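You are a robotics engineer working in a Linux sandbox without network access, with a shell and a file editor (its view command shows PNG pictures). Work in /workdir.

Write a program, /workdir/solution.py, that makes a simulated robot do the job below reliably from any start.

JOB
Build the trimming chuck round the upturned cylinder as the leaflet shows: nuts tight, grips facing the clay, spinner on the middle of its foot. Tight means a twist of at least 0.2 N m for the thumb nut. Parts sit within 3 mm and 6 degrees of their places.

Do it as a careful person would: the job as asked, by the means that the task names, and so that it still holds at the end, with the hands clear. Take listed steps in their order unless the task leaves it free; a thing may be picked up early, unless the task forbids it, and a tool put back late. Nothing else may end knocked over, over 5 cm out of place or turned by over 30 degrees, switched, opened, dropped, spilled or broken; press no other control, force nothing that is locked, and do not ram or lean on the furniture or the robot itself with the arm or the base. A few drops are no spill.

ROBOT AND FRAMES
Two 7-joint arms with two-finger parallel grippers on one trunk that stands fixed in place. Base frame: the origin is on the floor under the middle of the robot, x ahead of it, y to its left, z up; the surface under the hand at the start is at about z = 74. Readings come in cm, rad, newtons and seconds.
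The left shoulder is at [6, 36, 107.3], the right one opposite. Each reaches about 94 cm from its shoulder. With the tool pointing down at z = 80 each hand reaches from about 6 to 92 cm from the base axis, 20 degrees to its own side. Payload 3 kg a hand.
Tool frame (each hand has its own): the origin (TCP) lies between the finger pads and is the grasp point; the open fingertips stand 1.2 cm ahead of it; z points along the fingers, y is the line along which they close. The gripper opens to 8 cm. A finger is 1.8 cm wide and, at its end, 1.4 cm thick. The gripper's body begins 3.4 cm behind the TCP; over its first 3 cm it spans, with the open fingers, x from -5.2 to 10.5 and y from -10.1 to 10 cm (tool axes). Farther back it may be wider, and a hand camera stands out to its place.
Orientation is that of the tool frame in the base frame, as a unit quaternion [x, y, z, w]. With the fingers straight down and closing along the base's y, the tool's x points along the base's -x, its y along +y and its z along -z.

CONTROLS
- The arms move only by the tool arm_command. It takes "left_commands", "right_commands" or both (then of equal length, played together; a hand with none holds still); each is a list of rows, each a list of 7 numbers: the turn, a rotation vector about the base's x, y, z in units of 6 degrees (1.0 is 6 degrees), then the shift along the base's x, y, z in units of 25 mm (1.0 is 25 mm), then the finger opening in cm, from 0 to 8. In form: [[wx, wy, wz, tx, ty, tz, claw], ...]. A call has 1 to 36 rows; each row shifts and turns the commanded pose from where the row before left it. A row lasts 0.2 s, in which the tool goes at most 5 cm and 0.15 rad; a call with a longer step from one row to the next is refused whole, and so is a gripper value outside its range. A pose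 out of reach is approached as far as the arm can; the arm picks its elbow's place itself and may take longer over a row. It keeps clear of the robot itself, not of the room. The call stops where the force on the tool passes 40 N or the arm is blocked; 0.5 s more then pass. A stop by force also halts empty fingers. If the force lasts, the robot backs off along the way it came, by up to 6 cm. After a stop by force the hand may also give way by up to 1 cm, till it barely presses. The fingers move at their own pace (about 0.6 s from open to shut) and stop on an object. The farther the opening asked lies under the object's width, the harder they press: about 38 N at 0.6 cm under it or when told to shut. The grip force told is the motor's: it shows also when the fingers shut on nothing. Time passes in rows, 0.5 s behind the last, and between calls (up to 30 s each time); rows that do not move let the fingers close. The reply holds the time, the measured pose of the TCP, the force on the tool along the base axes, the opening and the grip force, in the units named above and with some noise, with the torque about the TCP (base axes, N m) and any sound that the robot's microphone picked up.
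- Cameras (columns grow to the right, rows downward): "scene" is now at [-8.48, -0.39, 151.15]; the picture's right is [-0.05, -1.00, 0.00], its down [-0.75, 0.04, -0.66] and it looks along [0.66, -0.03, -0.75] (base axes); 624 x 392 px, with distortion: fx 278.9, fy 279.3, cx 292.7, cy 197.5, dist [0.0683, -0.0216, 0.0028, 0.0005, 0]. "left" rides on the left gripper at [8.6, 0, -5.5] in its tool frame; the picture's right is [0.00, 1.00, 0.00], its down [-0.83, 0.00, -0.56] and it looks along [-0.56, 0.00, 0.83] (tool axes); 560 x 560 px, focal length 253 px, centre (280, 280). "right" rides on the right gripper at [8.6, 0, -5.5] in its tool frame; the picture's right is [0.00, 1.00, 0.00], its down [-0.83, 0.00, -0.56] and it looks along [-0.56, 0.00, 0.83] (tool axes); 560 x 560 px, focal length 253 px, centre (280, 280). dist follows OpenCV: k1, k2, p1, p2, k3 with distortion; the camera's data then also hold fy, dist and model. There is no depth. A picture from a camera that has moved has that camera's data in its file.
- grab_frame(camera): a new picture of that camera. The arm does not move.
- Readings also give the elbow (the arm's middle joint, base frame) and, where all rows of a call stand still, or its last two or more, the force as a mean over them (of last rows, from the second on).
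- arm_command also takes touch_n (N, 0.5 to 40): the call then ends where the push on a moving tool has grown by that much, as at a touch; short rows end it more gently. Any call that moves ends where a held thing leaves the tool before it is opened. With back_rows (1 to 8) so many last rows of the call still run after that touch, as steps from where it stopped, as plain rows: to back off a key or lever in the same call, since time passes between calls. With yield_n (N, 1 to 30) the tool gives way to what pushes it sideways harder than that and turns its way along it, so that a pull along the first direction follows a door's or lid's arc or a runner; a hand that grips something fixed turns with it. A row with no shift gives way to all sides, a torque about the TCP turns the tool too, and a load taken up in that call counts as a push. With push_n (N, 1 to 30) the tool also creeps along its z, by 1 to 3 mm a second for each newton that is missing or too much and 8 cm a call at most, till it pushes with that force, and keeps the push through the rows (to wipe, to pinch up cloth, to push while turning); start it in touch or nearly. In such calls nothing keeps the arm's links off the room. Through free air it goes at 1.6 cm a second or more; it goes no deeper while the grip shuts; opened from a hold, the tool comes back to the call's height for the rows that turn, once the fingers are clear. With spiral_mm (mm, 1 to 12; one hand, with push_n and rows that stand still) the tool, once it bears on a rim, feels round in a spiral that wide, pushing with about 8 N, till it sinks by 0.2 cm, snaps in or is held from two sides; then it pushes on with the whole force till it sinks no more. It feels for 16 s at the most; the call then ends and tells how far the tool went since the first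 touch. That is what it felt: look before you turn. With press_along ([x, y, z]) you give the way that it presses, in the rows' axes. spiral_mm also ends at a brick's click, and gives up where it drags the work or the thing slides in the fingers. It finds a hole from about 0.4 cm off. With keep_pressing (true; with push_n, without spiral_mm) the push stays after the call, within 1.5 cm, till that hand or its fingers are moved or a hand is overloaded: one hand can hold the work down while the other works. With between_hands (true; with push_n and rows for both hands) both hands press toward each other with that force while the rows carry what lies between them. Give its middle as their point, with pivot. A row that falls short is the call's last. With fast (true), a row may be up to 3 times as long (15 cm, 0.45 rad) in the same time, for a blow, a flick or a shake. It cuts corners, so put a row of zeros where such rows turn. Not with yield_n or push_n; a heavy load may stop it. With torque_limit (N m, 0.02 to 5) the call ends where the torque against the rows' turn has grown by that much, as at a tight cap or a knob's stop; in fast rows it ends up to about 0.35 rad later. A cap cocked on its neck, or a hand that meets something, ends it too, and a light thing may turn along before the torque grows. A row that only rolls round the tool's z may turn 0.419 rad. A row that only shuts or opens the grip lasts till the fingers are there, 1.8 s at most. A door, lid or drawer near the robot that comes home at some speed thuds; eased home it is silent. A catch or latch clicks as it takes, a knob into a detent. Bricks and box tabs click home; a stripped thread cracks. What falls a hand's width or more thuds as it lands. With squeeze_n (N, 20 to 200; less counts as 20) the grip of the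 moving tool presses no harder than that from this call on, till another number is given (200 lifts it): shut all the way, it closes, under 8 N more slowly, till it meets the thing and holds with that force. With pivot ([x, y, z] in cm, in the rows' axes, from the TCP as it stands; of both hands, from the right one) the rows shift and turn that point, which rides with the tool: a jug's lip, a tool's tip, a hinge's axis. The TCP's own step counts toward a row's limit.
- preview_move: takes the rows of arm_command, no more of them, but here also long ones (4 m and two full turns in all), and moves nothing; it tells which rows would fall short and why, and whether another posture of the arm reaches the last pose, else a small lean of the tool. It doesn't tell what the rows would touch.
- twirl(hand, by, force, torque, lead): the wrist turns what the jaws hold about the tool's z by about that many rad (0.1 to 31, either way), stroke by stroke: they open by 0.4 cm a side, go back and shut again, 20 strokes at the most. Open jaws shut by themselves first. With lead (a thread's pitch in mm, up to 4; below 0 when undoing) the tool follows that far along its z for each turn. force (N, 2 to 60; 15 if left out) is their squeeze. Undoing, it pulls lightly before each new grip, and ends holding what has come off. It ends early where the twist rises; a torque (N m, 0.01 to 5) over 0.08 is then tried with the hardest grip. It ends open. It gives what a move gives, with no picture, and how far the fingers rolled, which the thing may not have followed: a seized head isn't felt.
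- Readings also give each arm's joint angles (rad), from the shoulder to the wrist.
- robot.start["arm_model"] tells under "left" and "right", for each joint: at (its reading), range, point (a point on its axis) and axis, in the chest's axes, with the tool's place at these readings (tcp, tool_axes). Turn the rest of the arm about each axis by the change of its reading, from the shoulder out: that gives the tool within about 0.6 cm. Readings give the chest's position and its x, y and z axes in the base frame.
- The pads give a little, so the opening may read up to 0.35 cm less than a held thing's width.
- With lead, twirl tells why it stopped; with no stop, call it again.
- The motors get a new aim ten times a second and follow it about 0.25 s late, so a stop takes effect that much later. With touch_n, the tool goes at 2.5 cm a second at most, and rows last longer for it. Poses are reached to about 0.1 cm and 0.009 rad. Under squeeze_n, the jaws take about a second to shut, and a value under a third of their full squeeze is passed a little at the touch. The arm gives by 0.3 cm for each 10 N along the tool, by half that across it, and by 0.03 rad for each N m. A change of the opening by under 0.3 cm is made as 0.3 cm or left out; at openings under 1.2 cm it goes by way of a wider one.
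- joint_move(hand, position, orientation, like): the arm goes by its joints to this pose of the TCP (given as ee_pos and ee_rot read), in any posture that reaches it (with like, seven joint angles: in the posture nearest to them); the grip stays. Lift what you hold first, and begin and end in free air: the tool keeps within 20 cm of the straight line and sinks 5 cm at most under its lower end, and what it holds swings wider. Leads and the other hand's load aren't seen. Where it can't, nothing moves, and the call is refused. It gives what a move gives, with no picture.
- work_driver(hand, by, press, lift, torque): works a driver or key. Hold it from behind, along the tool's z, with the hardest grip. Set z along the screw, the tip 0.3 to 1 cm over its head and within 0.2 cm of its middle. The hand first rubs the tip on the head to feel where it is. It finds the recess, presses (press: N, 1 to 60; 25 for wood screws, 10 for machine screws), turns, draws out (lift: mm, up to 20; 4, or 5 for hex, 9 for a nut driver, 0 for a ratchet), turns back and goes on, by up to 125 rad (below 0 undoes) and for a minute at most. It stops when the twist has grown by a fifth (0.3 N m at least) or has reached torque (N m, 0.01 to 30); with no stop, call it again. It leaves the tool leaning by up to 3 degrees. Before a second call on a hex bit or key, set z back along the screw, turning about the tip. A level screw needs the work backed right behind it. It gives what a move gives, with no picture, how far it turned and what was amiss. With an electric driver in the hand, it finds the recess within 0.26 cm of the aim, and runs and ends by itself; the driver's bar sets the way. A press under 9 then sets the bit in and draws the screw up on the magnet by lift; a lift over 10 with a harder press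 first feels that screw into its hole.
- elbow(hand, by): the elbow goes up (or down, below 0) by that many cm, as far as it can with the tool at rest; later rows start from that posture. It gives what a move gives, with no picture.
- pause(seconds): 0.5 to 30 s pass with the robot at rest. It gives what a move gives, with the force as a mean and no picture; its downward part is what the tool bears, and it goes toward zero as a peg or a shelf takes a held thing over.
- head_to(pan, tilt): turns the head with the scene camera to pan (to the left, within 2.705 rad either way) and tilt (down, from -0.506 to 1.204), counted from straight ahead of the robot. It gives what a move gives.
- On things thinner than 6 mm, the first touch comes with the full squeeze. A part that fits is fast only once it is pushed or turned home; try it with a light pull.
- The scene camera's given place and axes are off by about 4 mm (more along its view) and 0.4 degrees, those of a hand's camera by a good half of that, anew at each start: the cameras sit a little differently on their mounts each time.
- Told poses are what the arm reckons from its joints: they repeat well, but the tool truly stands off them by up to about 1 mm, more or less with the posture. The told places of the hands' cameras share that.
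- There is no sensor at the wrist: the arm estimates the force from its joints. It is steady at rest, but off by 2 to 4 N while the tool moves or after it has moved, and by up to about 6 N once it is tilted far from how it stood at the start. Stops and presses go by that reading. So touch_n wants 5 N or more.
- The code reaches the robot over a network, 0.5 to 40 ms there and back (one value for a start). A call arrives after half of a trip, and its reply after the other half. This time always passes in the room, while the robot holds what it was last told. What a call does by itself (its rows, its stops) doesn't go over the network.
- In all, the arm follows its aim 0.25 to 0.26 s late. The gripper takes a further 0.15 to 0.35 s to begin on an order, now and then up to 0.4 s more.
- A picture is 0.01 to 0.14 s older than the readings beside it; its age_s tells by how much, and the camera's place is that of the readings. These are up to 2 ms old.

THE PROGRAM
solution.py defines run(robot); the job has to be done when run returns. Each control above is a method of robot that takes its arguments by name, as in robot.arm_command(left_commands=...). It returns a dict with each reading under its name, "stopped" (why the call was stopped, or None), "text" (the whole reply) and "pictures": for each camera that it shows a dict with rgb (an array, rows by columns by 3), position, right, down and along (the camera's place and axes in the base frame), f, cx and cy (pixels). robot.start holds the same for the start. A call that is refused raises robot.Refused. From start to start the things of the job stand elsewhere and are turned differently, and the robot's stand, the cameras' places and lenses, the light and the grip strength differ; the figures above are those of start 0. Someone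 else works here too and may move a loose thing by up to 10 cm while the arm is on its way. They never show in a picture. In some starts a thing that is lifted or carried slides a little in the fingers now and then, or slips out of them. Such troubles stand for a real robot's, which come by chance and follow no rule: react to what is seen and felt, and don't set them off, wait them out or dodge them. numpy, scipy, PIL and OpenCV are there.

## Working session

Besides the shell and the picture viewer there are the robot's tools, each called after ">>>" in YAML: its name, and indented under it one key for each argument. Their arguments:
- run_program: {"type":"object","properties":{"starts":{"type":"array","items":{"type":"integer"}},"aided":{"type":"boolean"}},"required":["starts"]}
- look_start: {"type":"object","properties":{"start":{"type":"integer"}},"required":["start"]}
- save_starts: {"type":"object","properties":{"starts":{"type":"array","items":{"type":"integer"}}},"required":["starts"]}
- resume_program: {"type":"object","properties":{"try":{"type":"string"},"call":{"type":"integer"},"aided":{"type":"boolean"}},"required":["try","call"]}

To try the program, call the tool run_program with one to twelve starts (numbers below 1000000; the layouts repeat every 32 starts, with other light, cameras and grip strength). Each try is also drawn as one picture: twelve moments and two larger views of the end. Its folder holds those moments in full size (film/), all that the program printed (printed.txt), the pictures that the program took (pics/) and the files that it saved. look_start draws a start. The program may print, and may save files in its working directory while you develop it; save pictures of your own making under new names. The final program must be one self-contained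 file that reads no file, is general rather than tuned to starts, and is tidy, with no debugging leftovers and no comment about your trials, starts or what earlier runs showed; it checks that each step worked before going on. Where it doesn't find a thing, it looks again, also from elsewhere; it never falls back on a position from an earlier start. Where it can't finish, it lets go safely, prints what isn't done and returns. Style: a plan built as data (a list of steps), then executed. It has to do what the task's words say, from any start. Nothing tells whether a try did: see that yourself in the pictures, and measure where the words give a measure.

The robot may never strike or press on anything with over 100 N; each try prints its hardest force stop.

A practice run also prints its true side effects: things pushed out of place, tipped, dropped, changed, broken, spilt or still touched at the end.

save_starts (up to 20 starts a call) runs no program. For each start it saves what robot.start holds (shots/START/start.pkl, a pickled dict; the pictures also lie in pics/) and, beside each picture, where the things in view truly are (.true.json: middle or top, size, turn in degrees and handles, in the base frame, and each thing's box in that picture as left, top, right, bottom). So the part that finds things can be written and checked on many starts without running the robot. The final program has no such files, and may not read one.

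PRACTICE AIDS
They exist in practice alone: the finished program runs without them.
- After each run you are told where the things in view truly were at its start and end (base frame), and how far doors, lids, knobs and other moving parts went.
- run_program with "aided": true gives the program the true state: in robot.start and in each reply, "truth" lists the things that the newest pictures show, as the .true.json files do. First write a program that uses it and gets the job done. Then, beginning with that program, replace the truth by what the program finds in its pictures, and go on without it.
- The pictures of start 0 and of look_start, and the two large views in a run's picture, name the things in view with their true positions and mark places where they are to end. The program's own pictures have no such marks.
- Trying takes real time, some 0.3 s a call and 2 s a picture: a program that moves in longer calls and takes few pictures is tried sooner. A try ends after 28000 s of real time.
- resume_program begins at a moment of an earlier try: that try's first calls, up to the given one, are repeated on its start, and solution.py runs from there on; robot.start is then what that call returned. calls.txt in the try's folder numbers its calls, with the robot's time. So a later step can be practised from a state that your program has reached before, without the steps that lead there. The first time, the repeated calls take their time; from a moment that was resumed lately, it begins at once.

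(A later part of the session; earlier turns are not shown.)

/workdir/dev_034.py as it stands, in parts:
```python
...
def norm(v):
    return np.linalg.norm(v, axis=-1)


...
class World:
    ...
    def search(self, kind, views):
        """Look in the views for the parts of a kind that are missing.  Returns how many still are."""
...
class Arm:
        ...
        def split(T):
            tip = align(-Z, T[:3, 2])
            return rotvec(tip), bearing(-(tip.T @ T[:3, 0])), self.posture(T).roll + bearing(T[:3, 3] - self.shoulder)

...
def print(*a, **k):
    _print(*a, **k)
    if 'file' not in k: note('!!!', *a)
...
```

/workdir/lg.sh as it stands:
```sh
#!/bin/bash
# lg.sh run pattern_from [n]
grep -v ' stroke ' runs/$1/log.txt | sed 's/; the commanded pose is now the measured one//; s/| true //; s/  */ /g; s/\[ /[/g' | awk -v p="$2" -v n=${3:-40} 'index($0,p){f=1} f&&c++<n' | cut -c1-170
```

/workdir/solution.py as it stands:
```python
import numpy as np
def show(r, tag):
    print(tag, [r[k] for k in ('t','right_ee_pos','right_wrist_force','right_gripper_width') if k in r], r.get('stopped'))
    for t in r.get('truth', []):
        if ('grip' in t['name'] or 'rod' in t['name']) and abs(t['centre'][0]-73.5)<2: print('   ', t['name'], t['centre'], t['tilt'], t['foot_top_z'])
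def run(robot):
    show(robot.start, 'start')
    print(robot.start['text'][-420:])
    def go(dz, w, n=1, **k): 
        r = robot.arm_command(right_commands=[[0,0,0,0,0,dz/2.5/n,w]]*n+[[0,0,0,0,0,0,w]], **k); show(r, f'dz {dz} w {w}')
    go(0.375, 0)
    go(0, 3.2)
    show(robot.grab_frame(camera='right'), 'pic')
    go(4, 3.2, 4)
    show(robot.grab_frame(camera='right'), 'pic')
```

```bash
cd /workdir && cp dev_034.py solution.py; grep -n 'follow grip' runs/030_start70/log.txt | cut -c1-120 | head -20; grep -h 'home ' runs/03[024]_*/log.txt | python -c "
import sys,re,collections,numpy as np
D=collections.defaultdict(list)
for l in sys.stdin:
    m=re.search(r'home (\w+) (\S+) \[([^\]]*)\] \[([^\]]*)\]',l)
    if m: D[m[1]].append([float(m[2]),np.linalg.norm(np.array(m[3].split(),float)),np.linalg.norm(np.array(m[4].split(),float))])
for k,v in D.items():
    v=np.array(v); print(k,len(v),'good low',np.sort(v[:,0])[:6],'dist',np.sort(v[:,1])[-6:].round(2),'ang',np.sort(v[:,2])[-5:].round(1))
"; sed -n 56,135p src/60_planner.py;  sed -n 249,319p src/60_planner.py
```

```text
220:[1197s c617 p85] follow grip 0.9 0.03 0.07 | at [ 47.85 -22.34  74.98] yaw -8 tilt 0
222:[1200s c619 p86] follow grip 0.82 0.05 0.07 | at [ 47.8  -22.37  74.97] yaw -8 tilt 0
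232:[1249s c648 p89] follow grip 1.02 0.14 2.06 | at [69.04 16.81 81.72] yaw 2 tilt 2
234:[1251s c650 p90] follow grip 0.7 0.02 1.12 | at [69.06 16.8  81.71] yaw 2 tilt 1
245:[1289s c678 p94] follow grip 0.95 0.02 0.2 | at [ 72.97 -25.8   74.98] yaw -144 tilt 0
247:[1291s c680 p95] follow grip 0.89 0.04 0.14 | at [ 73.   -25.82  74.97] yaw -144 tilt 0
257:[1331s c706 p99] follow grip 0.86 0.06 1.3 | at [ 80.61 -16.37  75.48] yaw 139 tilt 19
259:[1334s c708 p100] follow grip 0.86 0.08 0.3 | at [ 80.59 -16.34  75.55] yaw 139 tilt 19
263:[1362s c728 p102] follow grip 0.87 0.08 0.97 | at [40.03  3.96 74.98] yaw 179 tilt 0
265:[1364s c730 p103] follow grip 0.86 0.02 0.02 | at [40.01  3.95 74.97] yaw 179 tilt 0
slider 108 good low [0.49 0.56 0.58 0.6  0.6  0.61] dist [0.1  0.1  0.1  0.11 0.12 0.13] ang [0.9 0.9 1.  1.  1.1]
nut 107 good low [0.7  0.74 0.76 0.8  0.82 0.83] dist [0.1  0.1  0.1  0.1  0.11 0.11] ang [1.5 1.8 1.8 1.9 2. ]
cushion 35 good low [0.47 0.49 0.52 0.59 0.59 0.59] dist [0.1  0.1  0.11 0.12 0.12 0.14] ang [2.5 3.2 3.3 3.5 3.9]
rod 105 good low [0.26 0.29 0.33 0.37 0.38 0.39] dist [0.1  0.1  0.11 0.11 0.12 0.13] ang [1.1 1.1 1.2 1.3 1.3]
cylinder 35 good low [0.2  0.48 0.49 0.54 0.54 0.56] dist [0.1  0.1  0.1  0.11 0.12 0.13] ang [4.6 4.6 4.7 5.1 5.8]
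grip 105 good low [-1.   -0.2   0.11  0.4   0.42  0.45] dist [0.12 0.12 0.13 0.13 0.13 0.21] ang [1.6 1.6 1.6 1.8 1.8]
spinner 36 good low [0.65 0.71 0.73 0.73 0.75 0.75] dist [0.11 0.12 0.14 0.14 0.38 0.4 ] ang [2.  2.  2.1 2.7 3.3]
    """Chooses poses and ways that the arms can reach and that keep them clear of everything."""

    def __init__(self, world, arms):
        self.world, self.arms = world, arms
        self.shunned, self.detours = [], 0

    def gaps(self, arm, tools, opening, solids, load=None):
        """The hand's distance from each solid that it comes near in these poses, and that solid's berth."""
        balls = arm.hand(tools, opening, load)
        balls = balls[np.argsort(balls[:, 2] - balls[:, 3])]
        bottoms = balls[:, 2] - balls[:, 3]
        for solid in solids + [PARKED_HAND.at(other.parking) for other in self.arms if other is not arm]:
            low = balls[:np.searchsorted(bottoms, solid.corners[:, 2].max() + solid.berth[1])]
            low = low[norm(low[:, :3] - solid.centre) < solid.radius + solid.berth[1] + low[:, 3]]
            if len(low):
                yield (solid.distance(low[:, :3]) - low[:, 3]).min(), solid.berth

    def crowding(self, arm, tools, opening, solids, load=None):
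        """A cost for how near the hand comes to the solids in these poses; infinite if too near."""
        if not np.isfinite(arm.strain(np.array(tools))).all():
            return np.inf
        cost = 0.0
        for gap, (least, wished) in self.gaps(arm, tools, opening, solids, load):
            if gap < least:
                return np.inf
            cost += 1.5 * ramp(gap, wished, least) ** 2
        return cost

    def effort(self, arm, tools):
        """A cost for taking up tool poses: strain, the way there, and bad luck with them before."""
        distance, degrees = apart(tools, arm.tool)
        return (arm.strain(tools) + 0.4 * ramp(distance, 0, 60) + 0.4 * ramp(degrees, 0, 180)
                + sum(1.5 * close(tools, T, 6.5, 20) for T in self.shunned))

    def pick_checker(self, arm, part, holds):
        """A function that tells the crowding of a hold, on the way to it and while the fingers close.

        A hold that has failed three times is ruled out.
        """
        solids, others = self.world.obstacles(), self.world.obstacles(part)

        @functools.cache
        def check(k):
            if sum(close(holds.tool[k], T, 1.5, 20) for T in self.shunned) > 2:
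                return np.inf
            cost = self.crowding(arm, approach(holds.tool[k]), holds.opening[k], solids)
            return cost if cost == np.inf else cost + 0.2 * self.crowding(arm, [holds.tool[k]], holds.width[k], others)
        return check

    def placing(self, arm, part, held, tool, width):
        """The crowding where a part is set down from above and let go."""
        solids = self.world.obstacles(part) + [
            solid.at(tool @ held) for solid in part.kind.shape.solids]
        return self.crowding(arm, [raised(tool, h) for h in (0, 1.5, 4)], width + 0.8, solids)

    def mounting(self, part, seat):
        """The best move that takes a part straight to a seat, or None."""
        holds, moves = holds_on(part), []
        goals = raised(self.world.plate @ seat, part.kind.gap) @ part.kind.turns
        places = goals @ inverse(holds.held)[:, None]
        for arm in self.arms:
            picking, known = self.pick_checker(arm, part, holds), {}

            def surcharge(k, j):
                key = (places[k, j] * 20).round().astype(int).tobytes()
                if key not in known and picking(k) < np.inf:
                    known[key] = self.placing(arm, part, holds.held[k], places[k, j], holds.width[k])
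                return picking(k) + known.get(key, np.inf)

            costs = (np.where(holds.exact, holds.cost, np.inf) + self.effort(arm, holds.tool))[:, None] + (
                self.effort(arm, places) + (lean(places) / 12) ** 2)
            index, cost = cheapest(costs, surcharge, 20000)
            if index:
                k = index[0]
                moves.append(Move(cost, part, arm, holds.tool[k], holds.opening[k], holds.width[k], holds.held[k],
                                  places[index], True))
        return min(moves, key=first, default=None)

    def pinching(self, arm, part, before):
        """A hold on a part across the one with the tool at before, as (tool pose, opening), or None."""
    def next_move(self, parts, seat):
        """The best move for one of the parts.  Detours by the table grow dearer as they add up."""
        direct = min(filter(None, (self.mounting(part, seat) for part in parts)), key=first, default=None)
        if direct and direct.cost < 6:
            return direct
        moves = [move._replace(cost=move.cost + 4 * self.detours * move.part.upright)
                 for move in map(self.staging, parts) if move]
        return min(moves + [direct] * bool(direct), key=first, default=None)

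    def lookout(self, arm, point, distance, without=(), avoid=()):
        """A tool pose, unlike those to avoid, from which the camera sees a point, as (cost, pose)."""
        axis = np.cross(unit((point - arm.shoulder) * [1, 1, 0]), Z)
        yaw, tip, back = lattice(range(0, 360, 20), (0, 15, 30, 45), (0, 4, 9)).T
        tools = backed(pose(turn(axis, tip) @ turn(Z, yaw) @ DOWN, point), distance + back[:, None])
        costs = (self.effort(arm, tools) + (tip / 22) ** 2 + 0.15 * back
                 + sum(4 * ramp(apart(tools, T)[1], 75, 20) for T in avoid))
        screens, solids, around = self.world.screens(*without), self.world.obstacles(), point + circle(1.2, 0.3, 8)

        def surcharge(k):
            eye = (tools[k] @ CAMERA_MOUNT)[:3, 3]
            hidden = np.any([solid.hides(eye, around) for solid in screens], 0).mean()
            return 5 * hidden + 2 * self.crowding(arm, [tools[k], raised(tools[k], 2)], 8, solids)

        index, cost = cheapest(costs, surcharge)
        return cost, index and tools[index]

    def route(self, arm, goal):
        """Poses, one for each row, that take the tool to a goal clear of everything."""
        start, solids = arm.tool, self.world.obstacles()
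        opening = arm.width if arm.load else max(arm.width, arm.opening)
        hang = 1.2 if arm.load is None else arm.load.kind.shape.radius + norm(arm.load.T[:3, 3])

        def over(T, height, farthest=200):
            return pose(T[:3, :3], [min(T[0, 3], farthest), T[1, 3], max(T[2, 3], height)])

        ways = [[]] * int(close(start, goal, 7, 45))
        for height, farthest in itertools.product(np.array([0, 4, 9]) + 86 + hang, (200, 70, 55)):
            ways.append([over(start, height), over(start, height, farthest),
                         over(goal, height, farthest), over(goal, height)])
        ways += [[over(backed(T, 8), 90 + hang, farthest) for T in (start, goal)] for farthest in (200, 55)]
        best, least = None, np.inf
        for rank, via in enumerate(ways):
            if 0.3 * rank >= least:
                break
            poses = [start]
            for T in via + [goal]:
                if not close(poses[-1], T, 0.01, 0.1):
                    poses += arm.glide(poses[-1], T)
            inner = [T for T in poses[1:-1] if not close(T, start, 1, 3)]
            cost = 0.3 * rank + (self.crowding(arm, inner, opening, solids, arm.load) if inner else 0)
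            if cost < least:
                best, least = poses[1:] or [goal], cost
        if best is None:
            raise Trouble(f'no clear way for the {arm.name} arm')
        return best

    def strokes(self, nut, degrees):
        """The best way to turn a nut, as (cost, arm, first tool pose in the nut's frame, stroke), or None."""
        solids, options = self.world.obstacles(), [(np.inf, None)]
        for pitch, arm in itertools.product(sorted(span(32, 4), key=abs), self.arms):
            if (pitch / 12) ** 2 > min(options, key=first)[0]:
                break
            holds = pose(turn(Z, -12.0 * np.arange(30)) @ DOWN @ turn(Y, pitch), 0.95 * Z)
            tools = nut @ holds
            costs = arm.strain(tools) + [self.crowding(arm, [T, raised(T, 3)], NUT_OPENING, solids) for T in tools]
            for start, steps in itertools.product(range(0, 30, 3), range(2, 16)):
                worst = costs[np.arange(start, start + steps + 1) % 30].max()
                options.append((worst + (pitch / 12) ** 2 + degrees / steps / 120 + self.effort(arm, tools[start]),
                                arm, holds[start], 12 * steps))
        best = min(options, key=first)
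        return best if best[1] else None
```

```bash
cd /workdir && grep -n '!!!\|STOP' runs/034_start88/log.txt | cut -c1-150; ./lg.sh 034_start88 'mount a nut' 45; echo; grep -n -B6 -A8 'missed the nut' runs/034_start93/log.txt | cut -c1-150
```

```text
141:[844s c442 p55] STOP stopped in row 2 (left hand): the force on the tool passed its limit at 40 N (the readings are from after the stop); the comm
143:[844s c442 p55] !!! mount a nut: the nut is not where it was 
150:[892s c463 p62] !!! mount a nut: the nut is not where it was 
157:[942s c485 p70] !!! mount a nut: the nut is not where it was 
164:[976s c499 p74] !!! mount a nut: the nut is not where it was 
231:[1383s c707 p101] STOP stopped in row 2 (left hand): it sank and bears again, or is held from two sides; the commanded pose is now the measured on
321:[1690s c934 p138] !!! t 1690 calls 934 pics 138 real 2577 cpu 140 elbow -45.3 
[249s c149 p35] ===== mount a nut 0 
[253s c151 p36] follow nut 0.94 0.11 0.07 | at [59.61 28.97 75.66] yaw 15 tilt 0
[253s c151 p36] move nut left True 1.0 lean 0 0 open 4.3 
[257s c153 p37] follow nut 0.92 0.04 1.09 | at [59.58 28.95 75.65] yaw 16 tilt 0
[268s c162 p37] gripped 2.46 [-3.7 0.1 0.6] 
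[268s c163 p38] record 1.07 0.93 [0.21 -0.01 -0.14] [-0.42 1.49 0.67] | at [59.58 28.94 75.65] yaw 17 tilt 0
[273s c166 p39] load [0.96 0.97 0.96 0.97 0.96] [0. 0. 0.] [0. -0. -0.] | at [74.32 2.79 83.02] yaw -67 tilt 0
[273s c166 p39] plate 0.93 0.0 0.07 
[280s c171 p39] touch -0.03 [-0.5 -0.8 1. ] [0.04 0. ] 
[285s c176 p40] plate 0.91 0.04 0.05 
[285s c176 p40] home nut 0.97 [0.04 0.07 0.02] [-0.27 0.17 -1.82] | at [74.38 2.85 79.36] yaw -69 tilt 0
[285s c176 p40] ===== tighten a nut 0 
[285s c176 p40] strokes left 0 84 
[295s c179 p41] plate 0.82 0.04 0.08 
[295s c179 p41] gauge 0.92 [-0.01 -0. 0.55] | at [74.36 2.78 79.31] yaw 3 tilt 0
[557s c305 p42] plate 0.82 0.05 0.21 
[557s c305 p42] gauge 0.9 [-0.01 0. -0.06] | at [74.34 2.79 78.68] yaw 16 tilt 0
[557s c305 p42] strokes left 0 24 
[559s c307 p43] plate 0.69 0.03 0.09 
[559s c307 p43] gauge 0.81 [-0.01 -0.01 -0.06] | at [74.36 2.8 78.66] yaw 16 tilt 0
[575s c321 p44] plate 0.81 0.01 0.09 
[575s c321 p44] gauge 0.87 [-0.01 -0. -0.05] | at [74.37 2.78 78.68] yaw 16 tilt 0
[575s c321 p44] lag 24 
[575s c321 p44] ===== mount a nut 120 
[578s c323 p45] follow nut 1.04 0.16 9.56 | at [68.81 18.06 75.09] yaw 11 tilt 19
[578s c323 p45] move nut left True 1.9 lean 16 3 open 4.3 
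[582s c325 p46] follow nut 0.99 0.16 0.32 | at [68.88 18.01 74.95] yaw 11 tilt 19
[593s c334 p46] gripped 2.46 [-1. -0.7 1.3] 
[593s c335 p47] record 1.0 0.96 [0.16 -0.02 -0.13] [-0.23 2.92 0.19] | at [68.92 18. 74.95] yaw 11 tilt 19
[598s c338 p48] load [1.06 1.07 1.04 1.07 1.04] [-0. 0. 0.] [-0. -0. 0.] | at [59.66 9.8 82.93] yaw 53 tilt 0
[598s c338 p48] plate 0.89 0.04 0.08 
[605s c343 p48] touch -0.07 [-0.8 1.4 2. ] [0.01 0.01] 
[610s c348 p49] plate 0.8 0.03 0.08 
[610s c348 p49] home nut 0.95 [-0.03 0.06 0.02] [-0.49 0.02 0.36] | at [59.56 9.74 79.38] yaw 53 tilt 0
[610s c348 p49] ===== tighten a nut 120 
[610s c348 p49] strokes left 0 180 
[616s c350 p50] plate 0.94 0.02 0.04 
[616s c350 p50] gauge 0.87 [-0. -0.01 0.57] | at [59.59 9.68 79.3 ] yaw 17 tilt 0
[810s c416 p51] plate 1.07 0.01 0.08 
[810s c416 p51] gauge 0.86 [0.01 0. -0.06] | at [59.61 9.69 78.67] yaw -7 tilt 0
[810s c416 p51] strokes left 0 48 
[813s c418 p52] plate 0.96 0.01 0.03 
[813s c418 p52] gauge 0.87 [0.01 0. -0.06] | at [59.6 9.69 78.68] yaw 30 tilt 0
[826s c429 p53] plate 1.08 0.04 0.0 
[826s c429 p53] gauge 0.94 [0.01 -0.01 -0.07] | at [59.57 9.66 78.67] yaw -7 tilt 0

74-[396s c227 p38] stroke 15 2.47 [-4.7 -4.   6.4] 
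75-[405s c231 p38] stroke 16 2.48 [5.1 1.2 1.5] 
76-[413s c235 p38] stroke 17 2.47 [-2.4 -2.8  1.2] 
77-[422s c239 p38] stroke 18 2.47 [-2.5 -3.5  6.5] 
78-[430s c243 p38] stroke 19 2.46 [-4.6 -4.2 -0.5] 
79-[438s c247 p38] stroke 20 2.47 [-7.4 -3.3  6.7] 
80:[448s c250 p38] !!! tighten a nut: the fingers missed the nut 
81-[453s c253 p38] strokes right 12 72 
82-[456s c255 p39] plate 0.8 0.04 0.22 
83-[456s c255 p39] gauge 0.95 [-0.01  0.    0.14] | at [80.36 -2.73 78.76] yaw 7 tilt 0
84-[466s c262 p39] stroke 0 2.48 [4.7 1.2 1.3] 
85-[474s c266 p39] stroke 1 2.47 [-0.8 -1.1  1.4] 
86-[482s c270 p39] stroke 2 2.47 [ 3.  -1.6  1.3] 
87-[490s c274 p39] stroke 3 2.46 [-3.1 -0.5  3.8] 
88-[498s c278 p39] stroke 4 2.47 [ 4.4 -0.5  3.3] 
```

```bash
cd /workdir && sed -n 136,175p runs/034_start88/log.txt | sed 's/  */ /g' | cut -c1-170; echo; sed -n 222,240p runs/034_start88/log.txt | sed 's/  */ /g' | cut -c1-170;  echo; sed -n 48,60p runs/034_start93/log.txt | sed 's/  */ /g' | cut -c1-170; echo;  sed -n 222,244p runs/030_start70/log.txt | sed 's/  */ /g' | cut -c1-170
```

```text
[826s c429 p53] lag 23 
[826s c429 p53] ===== mount a nut -120 
[829s c431 p54] follow nut 0.79 0.31 3.48 | at [74.98 18.44 75.44] yaw 13 tilt 47
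[829s c431 p54] move nut left False 12.0 lean 24 False open 6.13 
[833s c433 p55] follow nut 0.82 0.17 1.2 | at [74.9 18.38 75.3 ] yaw 12 tilt 47
[844s c442 p55] STOP stopped in row 2 (left hand): the force on the tool passed its limit at 40 N (the readings are from after the stop); the commanded pose is now the me
[844s c442 p55] gripped 0.0 [-3.7 -0.4 2.3] 
[844s c442 p55] !!! mount a nut: the nut is not where it was 
[867s c455 p60] follow nut 1.0 0.1 1.41 | at [77.2 17.65 74.8 ] yaw 19 tilt 1
[867s c455 p60] drag left 8.0 4.0 [ 0.82 -0.57 0. ] [-4.23 -1.54 0. ] 
[878s c457 p61] follow nut 0.96 0.12 0.88 | at [77.26 17.74 74.8 ] yaw 18 tilt 1
[883s c459 p61] pressed -0.09 [-2.1 1.1 2.9] 
[888s c460 p61] dragged [-3.98 -1.48 -0.73] [1.9 0.7 8.7] 
[892s c463 p62] follow nut -0.93 3.09 15.82 | at [75.08 18.37 75.66] yaw -2 tilt 0
[892s c463 p62] !!! mount a nut: the nut is not where it was 
[918s c477 p68] follow nut 1.0 0.08 4.88 | at [77.22 17.76 74.82] yaw 21 tilt 1
[918s c477 p68] drag left 8.0 0.0 [ 1. -0. 0.] [-4.23 -1.54 0. ] 
[928s c479 p69] follow nut 0.91 0.09 1.93 | at [77.26 17.82 74.78] yaw 19 tilt 2
[933s c481 p69] pressed -0.05 [-2.6 -0.9 2.1] 
[938s c482 p69] dragged [-4.05 -1.62 -0.76] [-1.2 0.4 0.9] 
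[942s c485 p70] follow nut -0.59 2.51 88.25 | at [74.99 17.9 75.22] yaw 159 tilt 90
[942s c485 p70] !!! mount a nut: the nut is not where it was 
[953s c491 p72] follow nut 1.05 0.02 0.06 | at [76.79 16.88 74.74] yaw -17 tilt 0
[953s c491 p72] drag left 8.0 12.0 [ 0.94 -0.34 0. ] [-4.5 0. 0. ] 
[963s c493 p73] follow nut 1.02 0.01 0.66 | at [76.8 16.89 74.74] yaw -17 tilt 0
[968s c495 p73] pressed -0.04 [-1.1 0.3 1.7] 
[973s c496 p73] dragged [-4.51 0.08 -0.49] [-0.4 -0.1 0.3] 
[976s c499 p74] follow nut -0.62 1.61 10.24 | at [73.91 17.09 74.74] yaw -6 tilt 0
[976s c499 p74] !!! mount a nut: the nut is not where it was 
[1000s c513 p80] follow nut 1.04 0.03 2.92 | at [75.46 16.81 74.74] yaw 19 tilt 0
[1000s c513 p80] move nut left False 11.7 lean 16 False open 4.07 
[1011s c516 p81] follow nut 0.88 0.03 0.08 | at [75.46 16.79 74.73] yaw 19 tilt 0
[1021s c524 p81] gripped 2.46 [-2.5 -0.1 3.4] 
[1021s c525 p82] record 0.63 0.42 [ 0.14 -0.04 -0.09] [-0.14 -0.63 -0.3 ] | at [75.49 16.76 74.73] yaw 9 tilt 0
[1023s c526 p82] set down 12 [40.08 4.04 76.31] 
[1038s c535 p83] follow nut 0.59 0.06 9.45 | at [39.96 4.01 74.74] yaw -27 tilt 0
[1038s c535 p83] move nut left True 0.8 lean 0 0 open 4.3 
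[1040s c537 p84] follow nut 0.7 0.02 0.11 | at [39.98 3.99 74.74] yaw -27 tilt 0
[1051s c546 p84] gripped 2.46 [-1.2 -0.6 1.3] 
[1051s c547 p85] record 0.98 0.74 [ 0.14 -0.02 -0.08] [0.02 0.31 0.22] | at [39.99 3.92 74.74] yaw -26 tilt 0

[1350s c681 p98] follow rod 0.83 0.01 0.18 | at [75.81 35.99 77.91] yaw 0 tilt 0
[1360s c690 p98] gripped 1.16 [-1.6 -1.9 1.3] 
[1360s c691 p99] record 0.45 0.29 [ 0.02 -0.01 0.03] [ 0.14 1.05 -0.03] | at [75.81 36.07 77.91] yaw 0 tilt 0
[1365s c694 p100] load [0.64 0.64 0.66 0.64 0.66] [0. 0. 0.] [-0. 0. -0.] | at [70.45 2.33 83.95] yaw 5 tilt 0
[1365s c694 p100] plate 0.97 0.05 0.23 
[1372s c699 p100] touch 1.61 [ 0. -1.1 0.9] [-0.06 0.01] 
[1373s c701 p101] load [0.61 0.61 0.64 0.61 0.64] [-0. -0. -0.] [-0. -0. 0.] | at [70.39 2.42 84. ] yaw 5 tilt 0
[1373s c701 p101] plate 0.97 0.02 0.06 
[1380s c706 p101] touch 1.62 [-2.5 -0.4 2.8] [-0.04 -0.03] 
[1383s c707 p101] STOP stopped in row 2 (left hand): it sank and bears again, or is held from two sides; the commanded pose is now the measured one 
[1384s c708 p101] spiral 0.02 [-2.4 1. 4.9] [-0.05 -0.02] 
[1390s c713 p102] plate 0.95 0.01 0.04 
[1390s c713 p102] home rod 0.54 [-0.02 0. 0. ] [-0.03 -0.1 -0.31] | at [70.32 2.39 79.17] yaw 4 tilt 0
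[1390s c713 p102] ===== mount a rod 120 
[1393s c715 p103] follow rod 0.86 0.1 0.24 | at [75.86 22.99 77.89] yaw 0 tilt 0
[1393s c715 p103] move rod left True 0.5 lean 0 0 open 3.0 
[1394s c717 p104] follow rod 0.77 0.03 0.15 | at [75.83 22.98 77.89] yaw 0 tilt 0
[1403s c724 p104] gripped 1.16 [-1.4 0.9 1.6] 
[1403s c725 p105] record 0.57 0.42 [ 0.1 -0.01 -0.02] [-0.3 1.14 -0.01] | at [75.83 22.96 77.89] yaw 1 tilt 0

[235s c141 p34] gripped 2.44 [-2.8 -0.3 -0.1] 
[235s c142 p35] record 0.74 0.08 [ 0.11 -0.04 -0.01] [-0.19 -1.08 -0.17] | at [76.7 38.98 74.74] yaw 8 tilt 0
[241s c145 p36] load [0.53 0.54 0.66 0.54 0.67] [-0. -0. 0.] [-0. -0. 0.] | at [80.23 -3.04 82.82] yaw 77 tilt 0
[241s c145 p36] plate 0.7 0.05 0.14 
[248s c150 p36] touch 0.1 [-1.5 0.4 0.9] [-0.02 0.01] 
[253s c155 p37] plate 0.71 0.02 0.04 
[253s c155 p37] home nut 0.97 [-0.1 0.04 0.02] [-0.62 -0.32 0.44] | at [80.18 -2.9 79.27] yaw 77 tilt 1
[253s c155 p37] ===== tighten a nut 0 
[253s c155 p37] strokes right 8 72 
[264s c159 p38] plate 0.75 0.2 0.24 
[264s c159 p38] gauge 1.02 [-0.01 0. 0.56] | at [80.36 -2.74 79.17] yaw 5 tilt 0
[274s c167 p38] stroke 0 2.47 [-2.2 -3.6 1.1] 
[283s c171 p38] stroke 1 2.48 [10.4 -0.5 1.4] 

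[1200s c619 p86] follow grip 0.82 0.05 0.07 | at [ 47.8 -22.37 74.97] yaw -8 tilt 0
[1212s c628 p86] gripped 2.27 [-1.7 -2.7 2.9] 
[1212s c629 p87] record 0.87 0.47 [-0.11 -0.01 0.1 ] [0.66 0.21 0.7 ] | at [ 47.81 -22.34 74.97] yaw -8 tilt 0
[1218s c632 p88] load [0.74 0.77 1.01 0.77 1.01] [-0.19 -0. 0.12] [-0.52 -0.53 -0.29] | at [69.65 16.78 85.98] yaw 3 tilt 1
[1218s c632 p88] plate 0.43 0.16 0.54 
[1224s c637 p88] touch 1.35 [-0.4 -2.5 1.2] [0.05 0.06] 
[1230s c638 p88] push 0.14 [-1.5 -4.5 18.7] 
[1233s c639 p88] push again 0.09 [-2.5 -5.1 32.4] 
[1238s c642 p88] !!! mount a grip: the right arm did not get there: it fell short 
[1242s c645 p88] elbow [ 28.31 -14.08 116.81] 
[1249s c648 p89] follow grip 1.02 0.14 2.06 | at [69.04 16.81 81.72] yaw 2 tilt 2
[1249s c648 p89] move grip left True 0.5 lean 0 2 open 4.2 
[1251s c650 p90] follow grip 0.7 0.02 1.12 | at [69.06 16.8 81.71] yaw 2 tilt 1
[1263s c659 p90] gripped 2.35 [ 0.7 -0.1 0.2] 
[1263s c660 p91] record -1 -1 [0. 0. 0.] [0. 0. 0.] | at [69.06 16.78 81.71] yaw 2 tilt 1
[1265s c663 p92] load [0.86 0.83 0.9 0.83 0.9 ] [0. 0. 0.] [-0. 0. 0.] | at [69.43 16.81 86.04] yaw 2 tilt 0
[1265s c663 p92] plate 0.69 0.22 0.57 
[1273s c668 p92] touch -0.02 [ 0.3 -0.3 2.8] [ 0.05 -0.04] 
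[1276s c669 p92] push -0.06 [-3.7 -0.5 21.1] 
[1282s c674 p93] plate 0.64 0.04 0.06 
[1282s c674 p93] home grip 0.6 [ 0.03 -0.02 0.01] [ 0.04 -0.05 0.26] | at [69.01 16.71 81.73] yaw 3 tilt 0
[1282s c674 p93] ===== mount a grip 120 
[1286s c676 p93] elbow [ 10.9 -37.29 139.6 ] 
```

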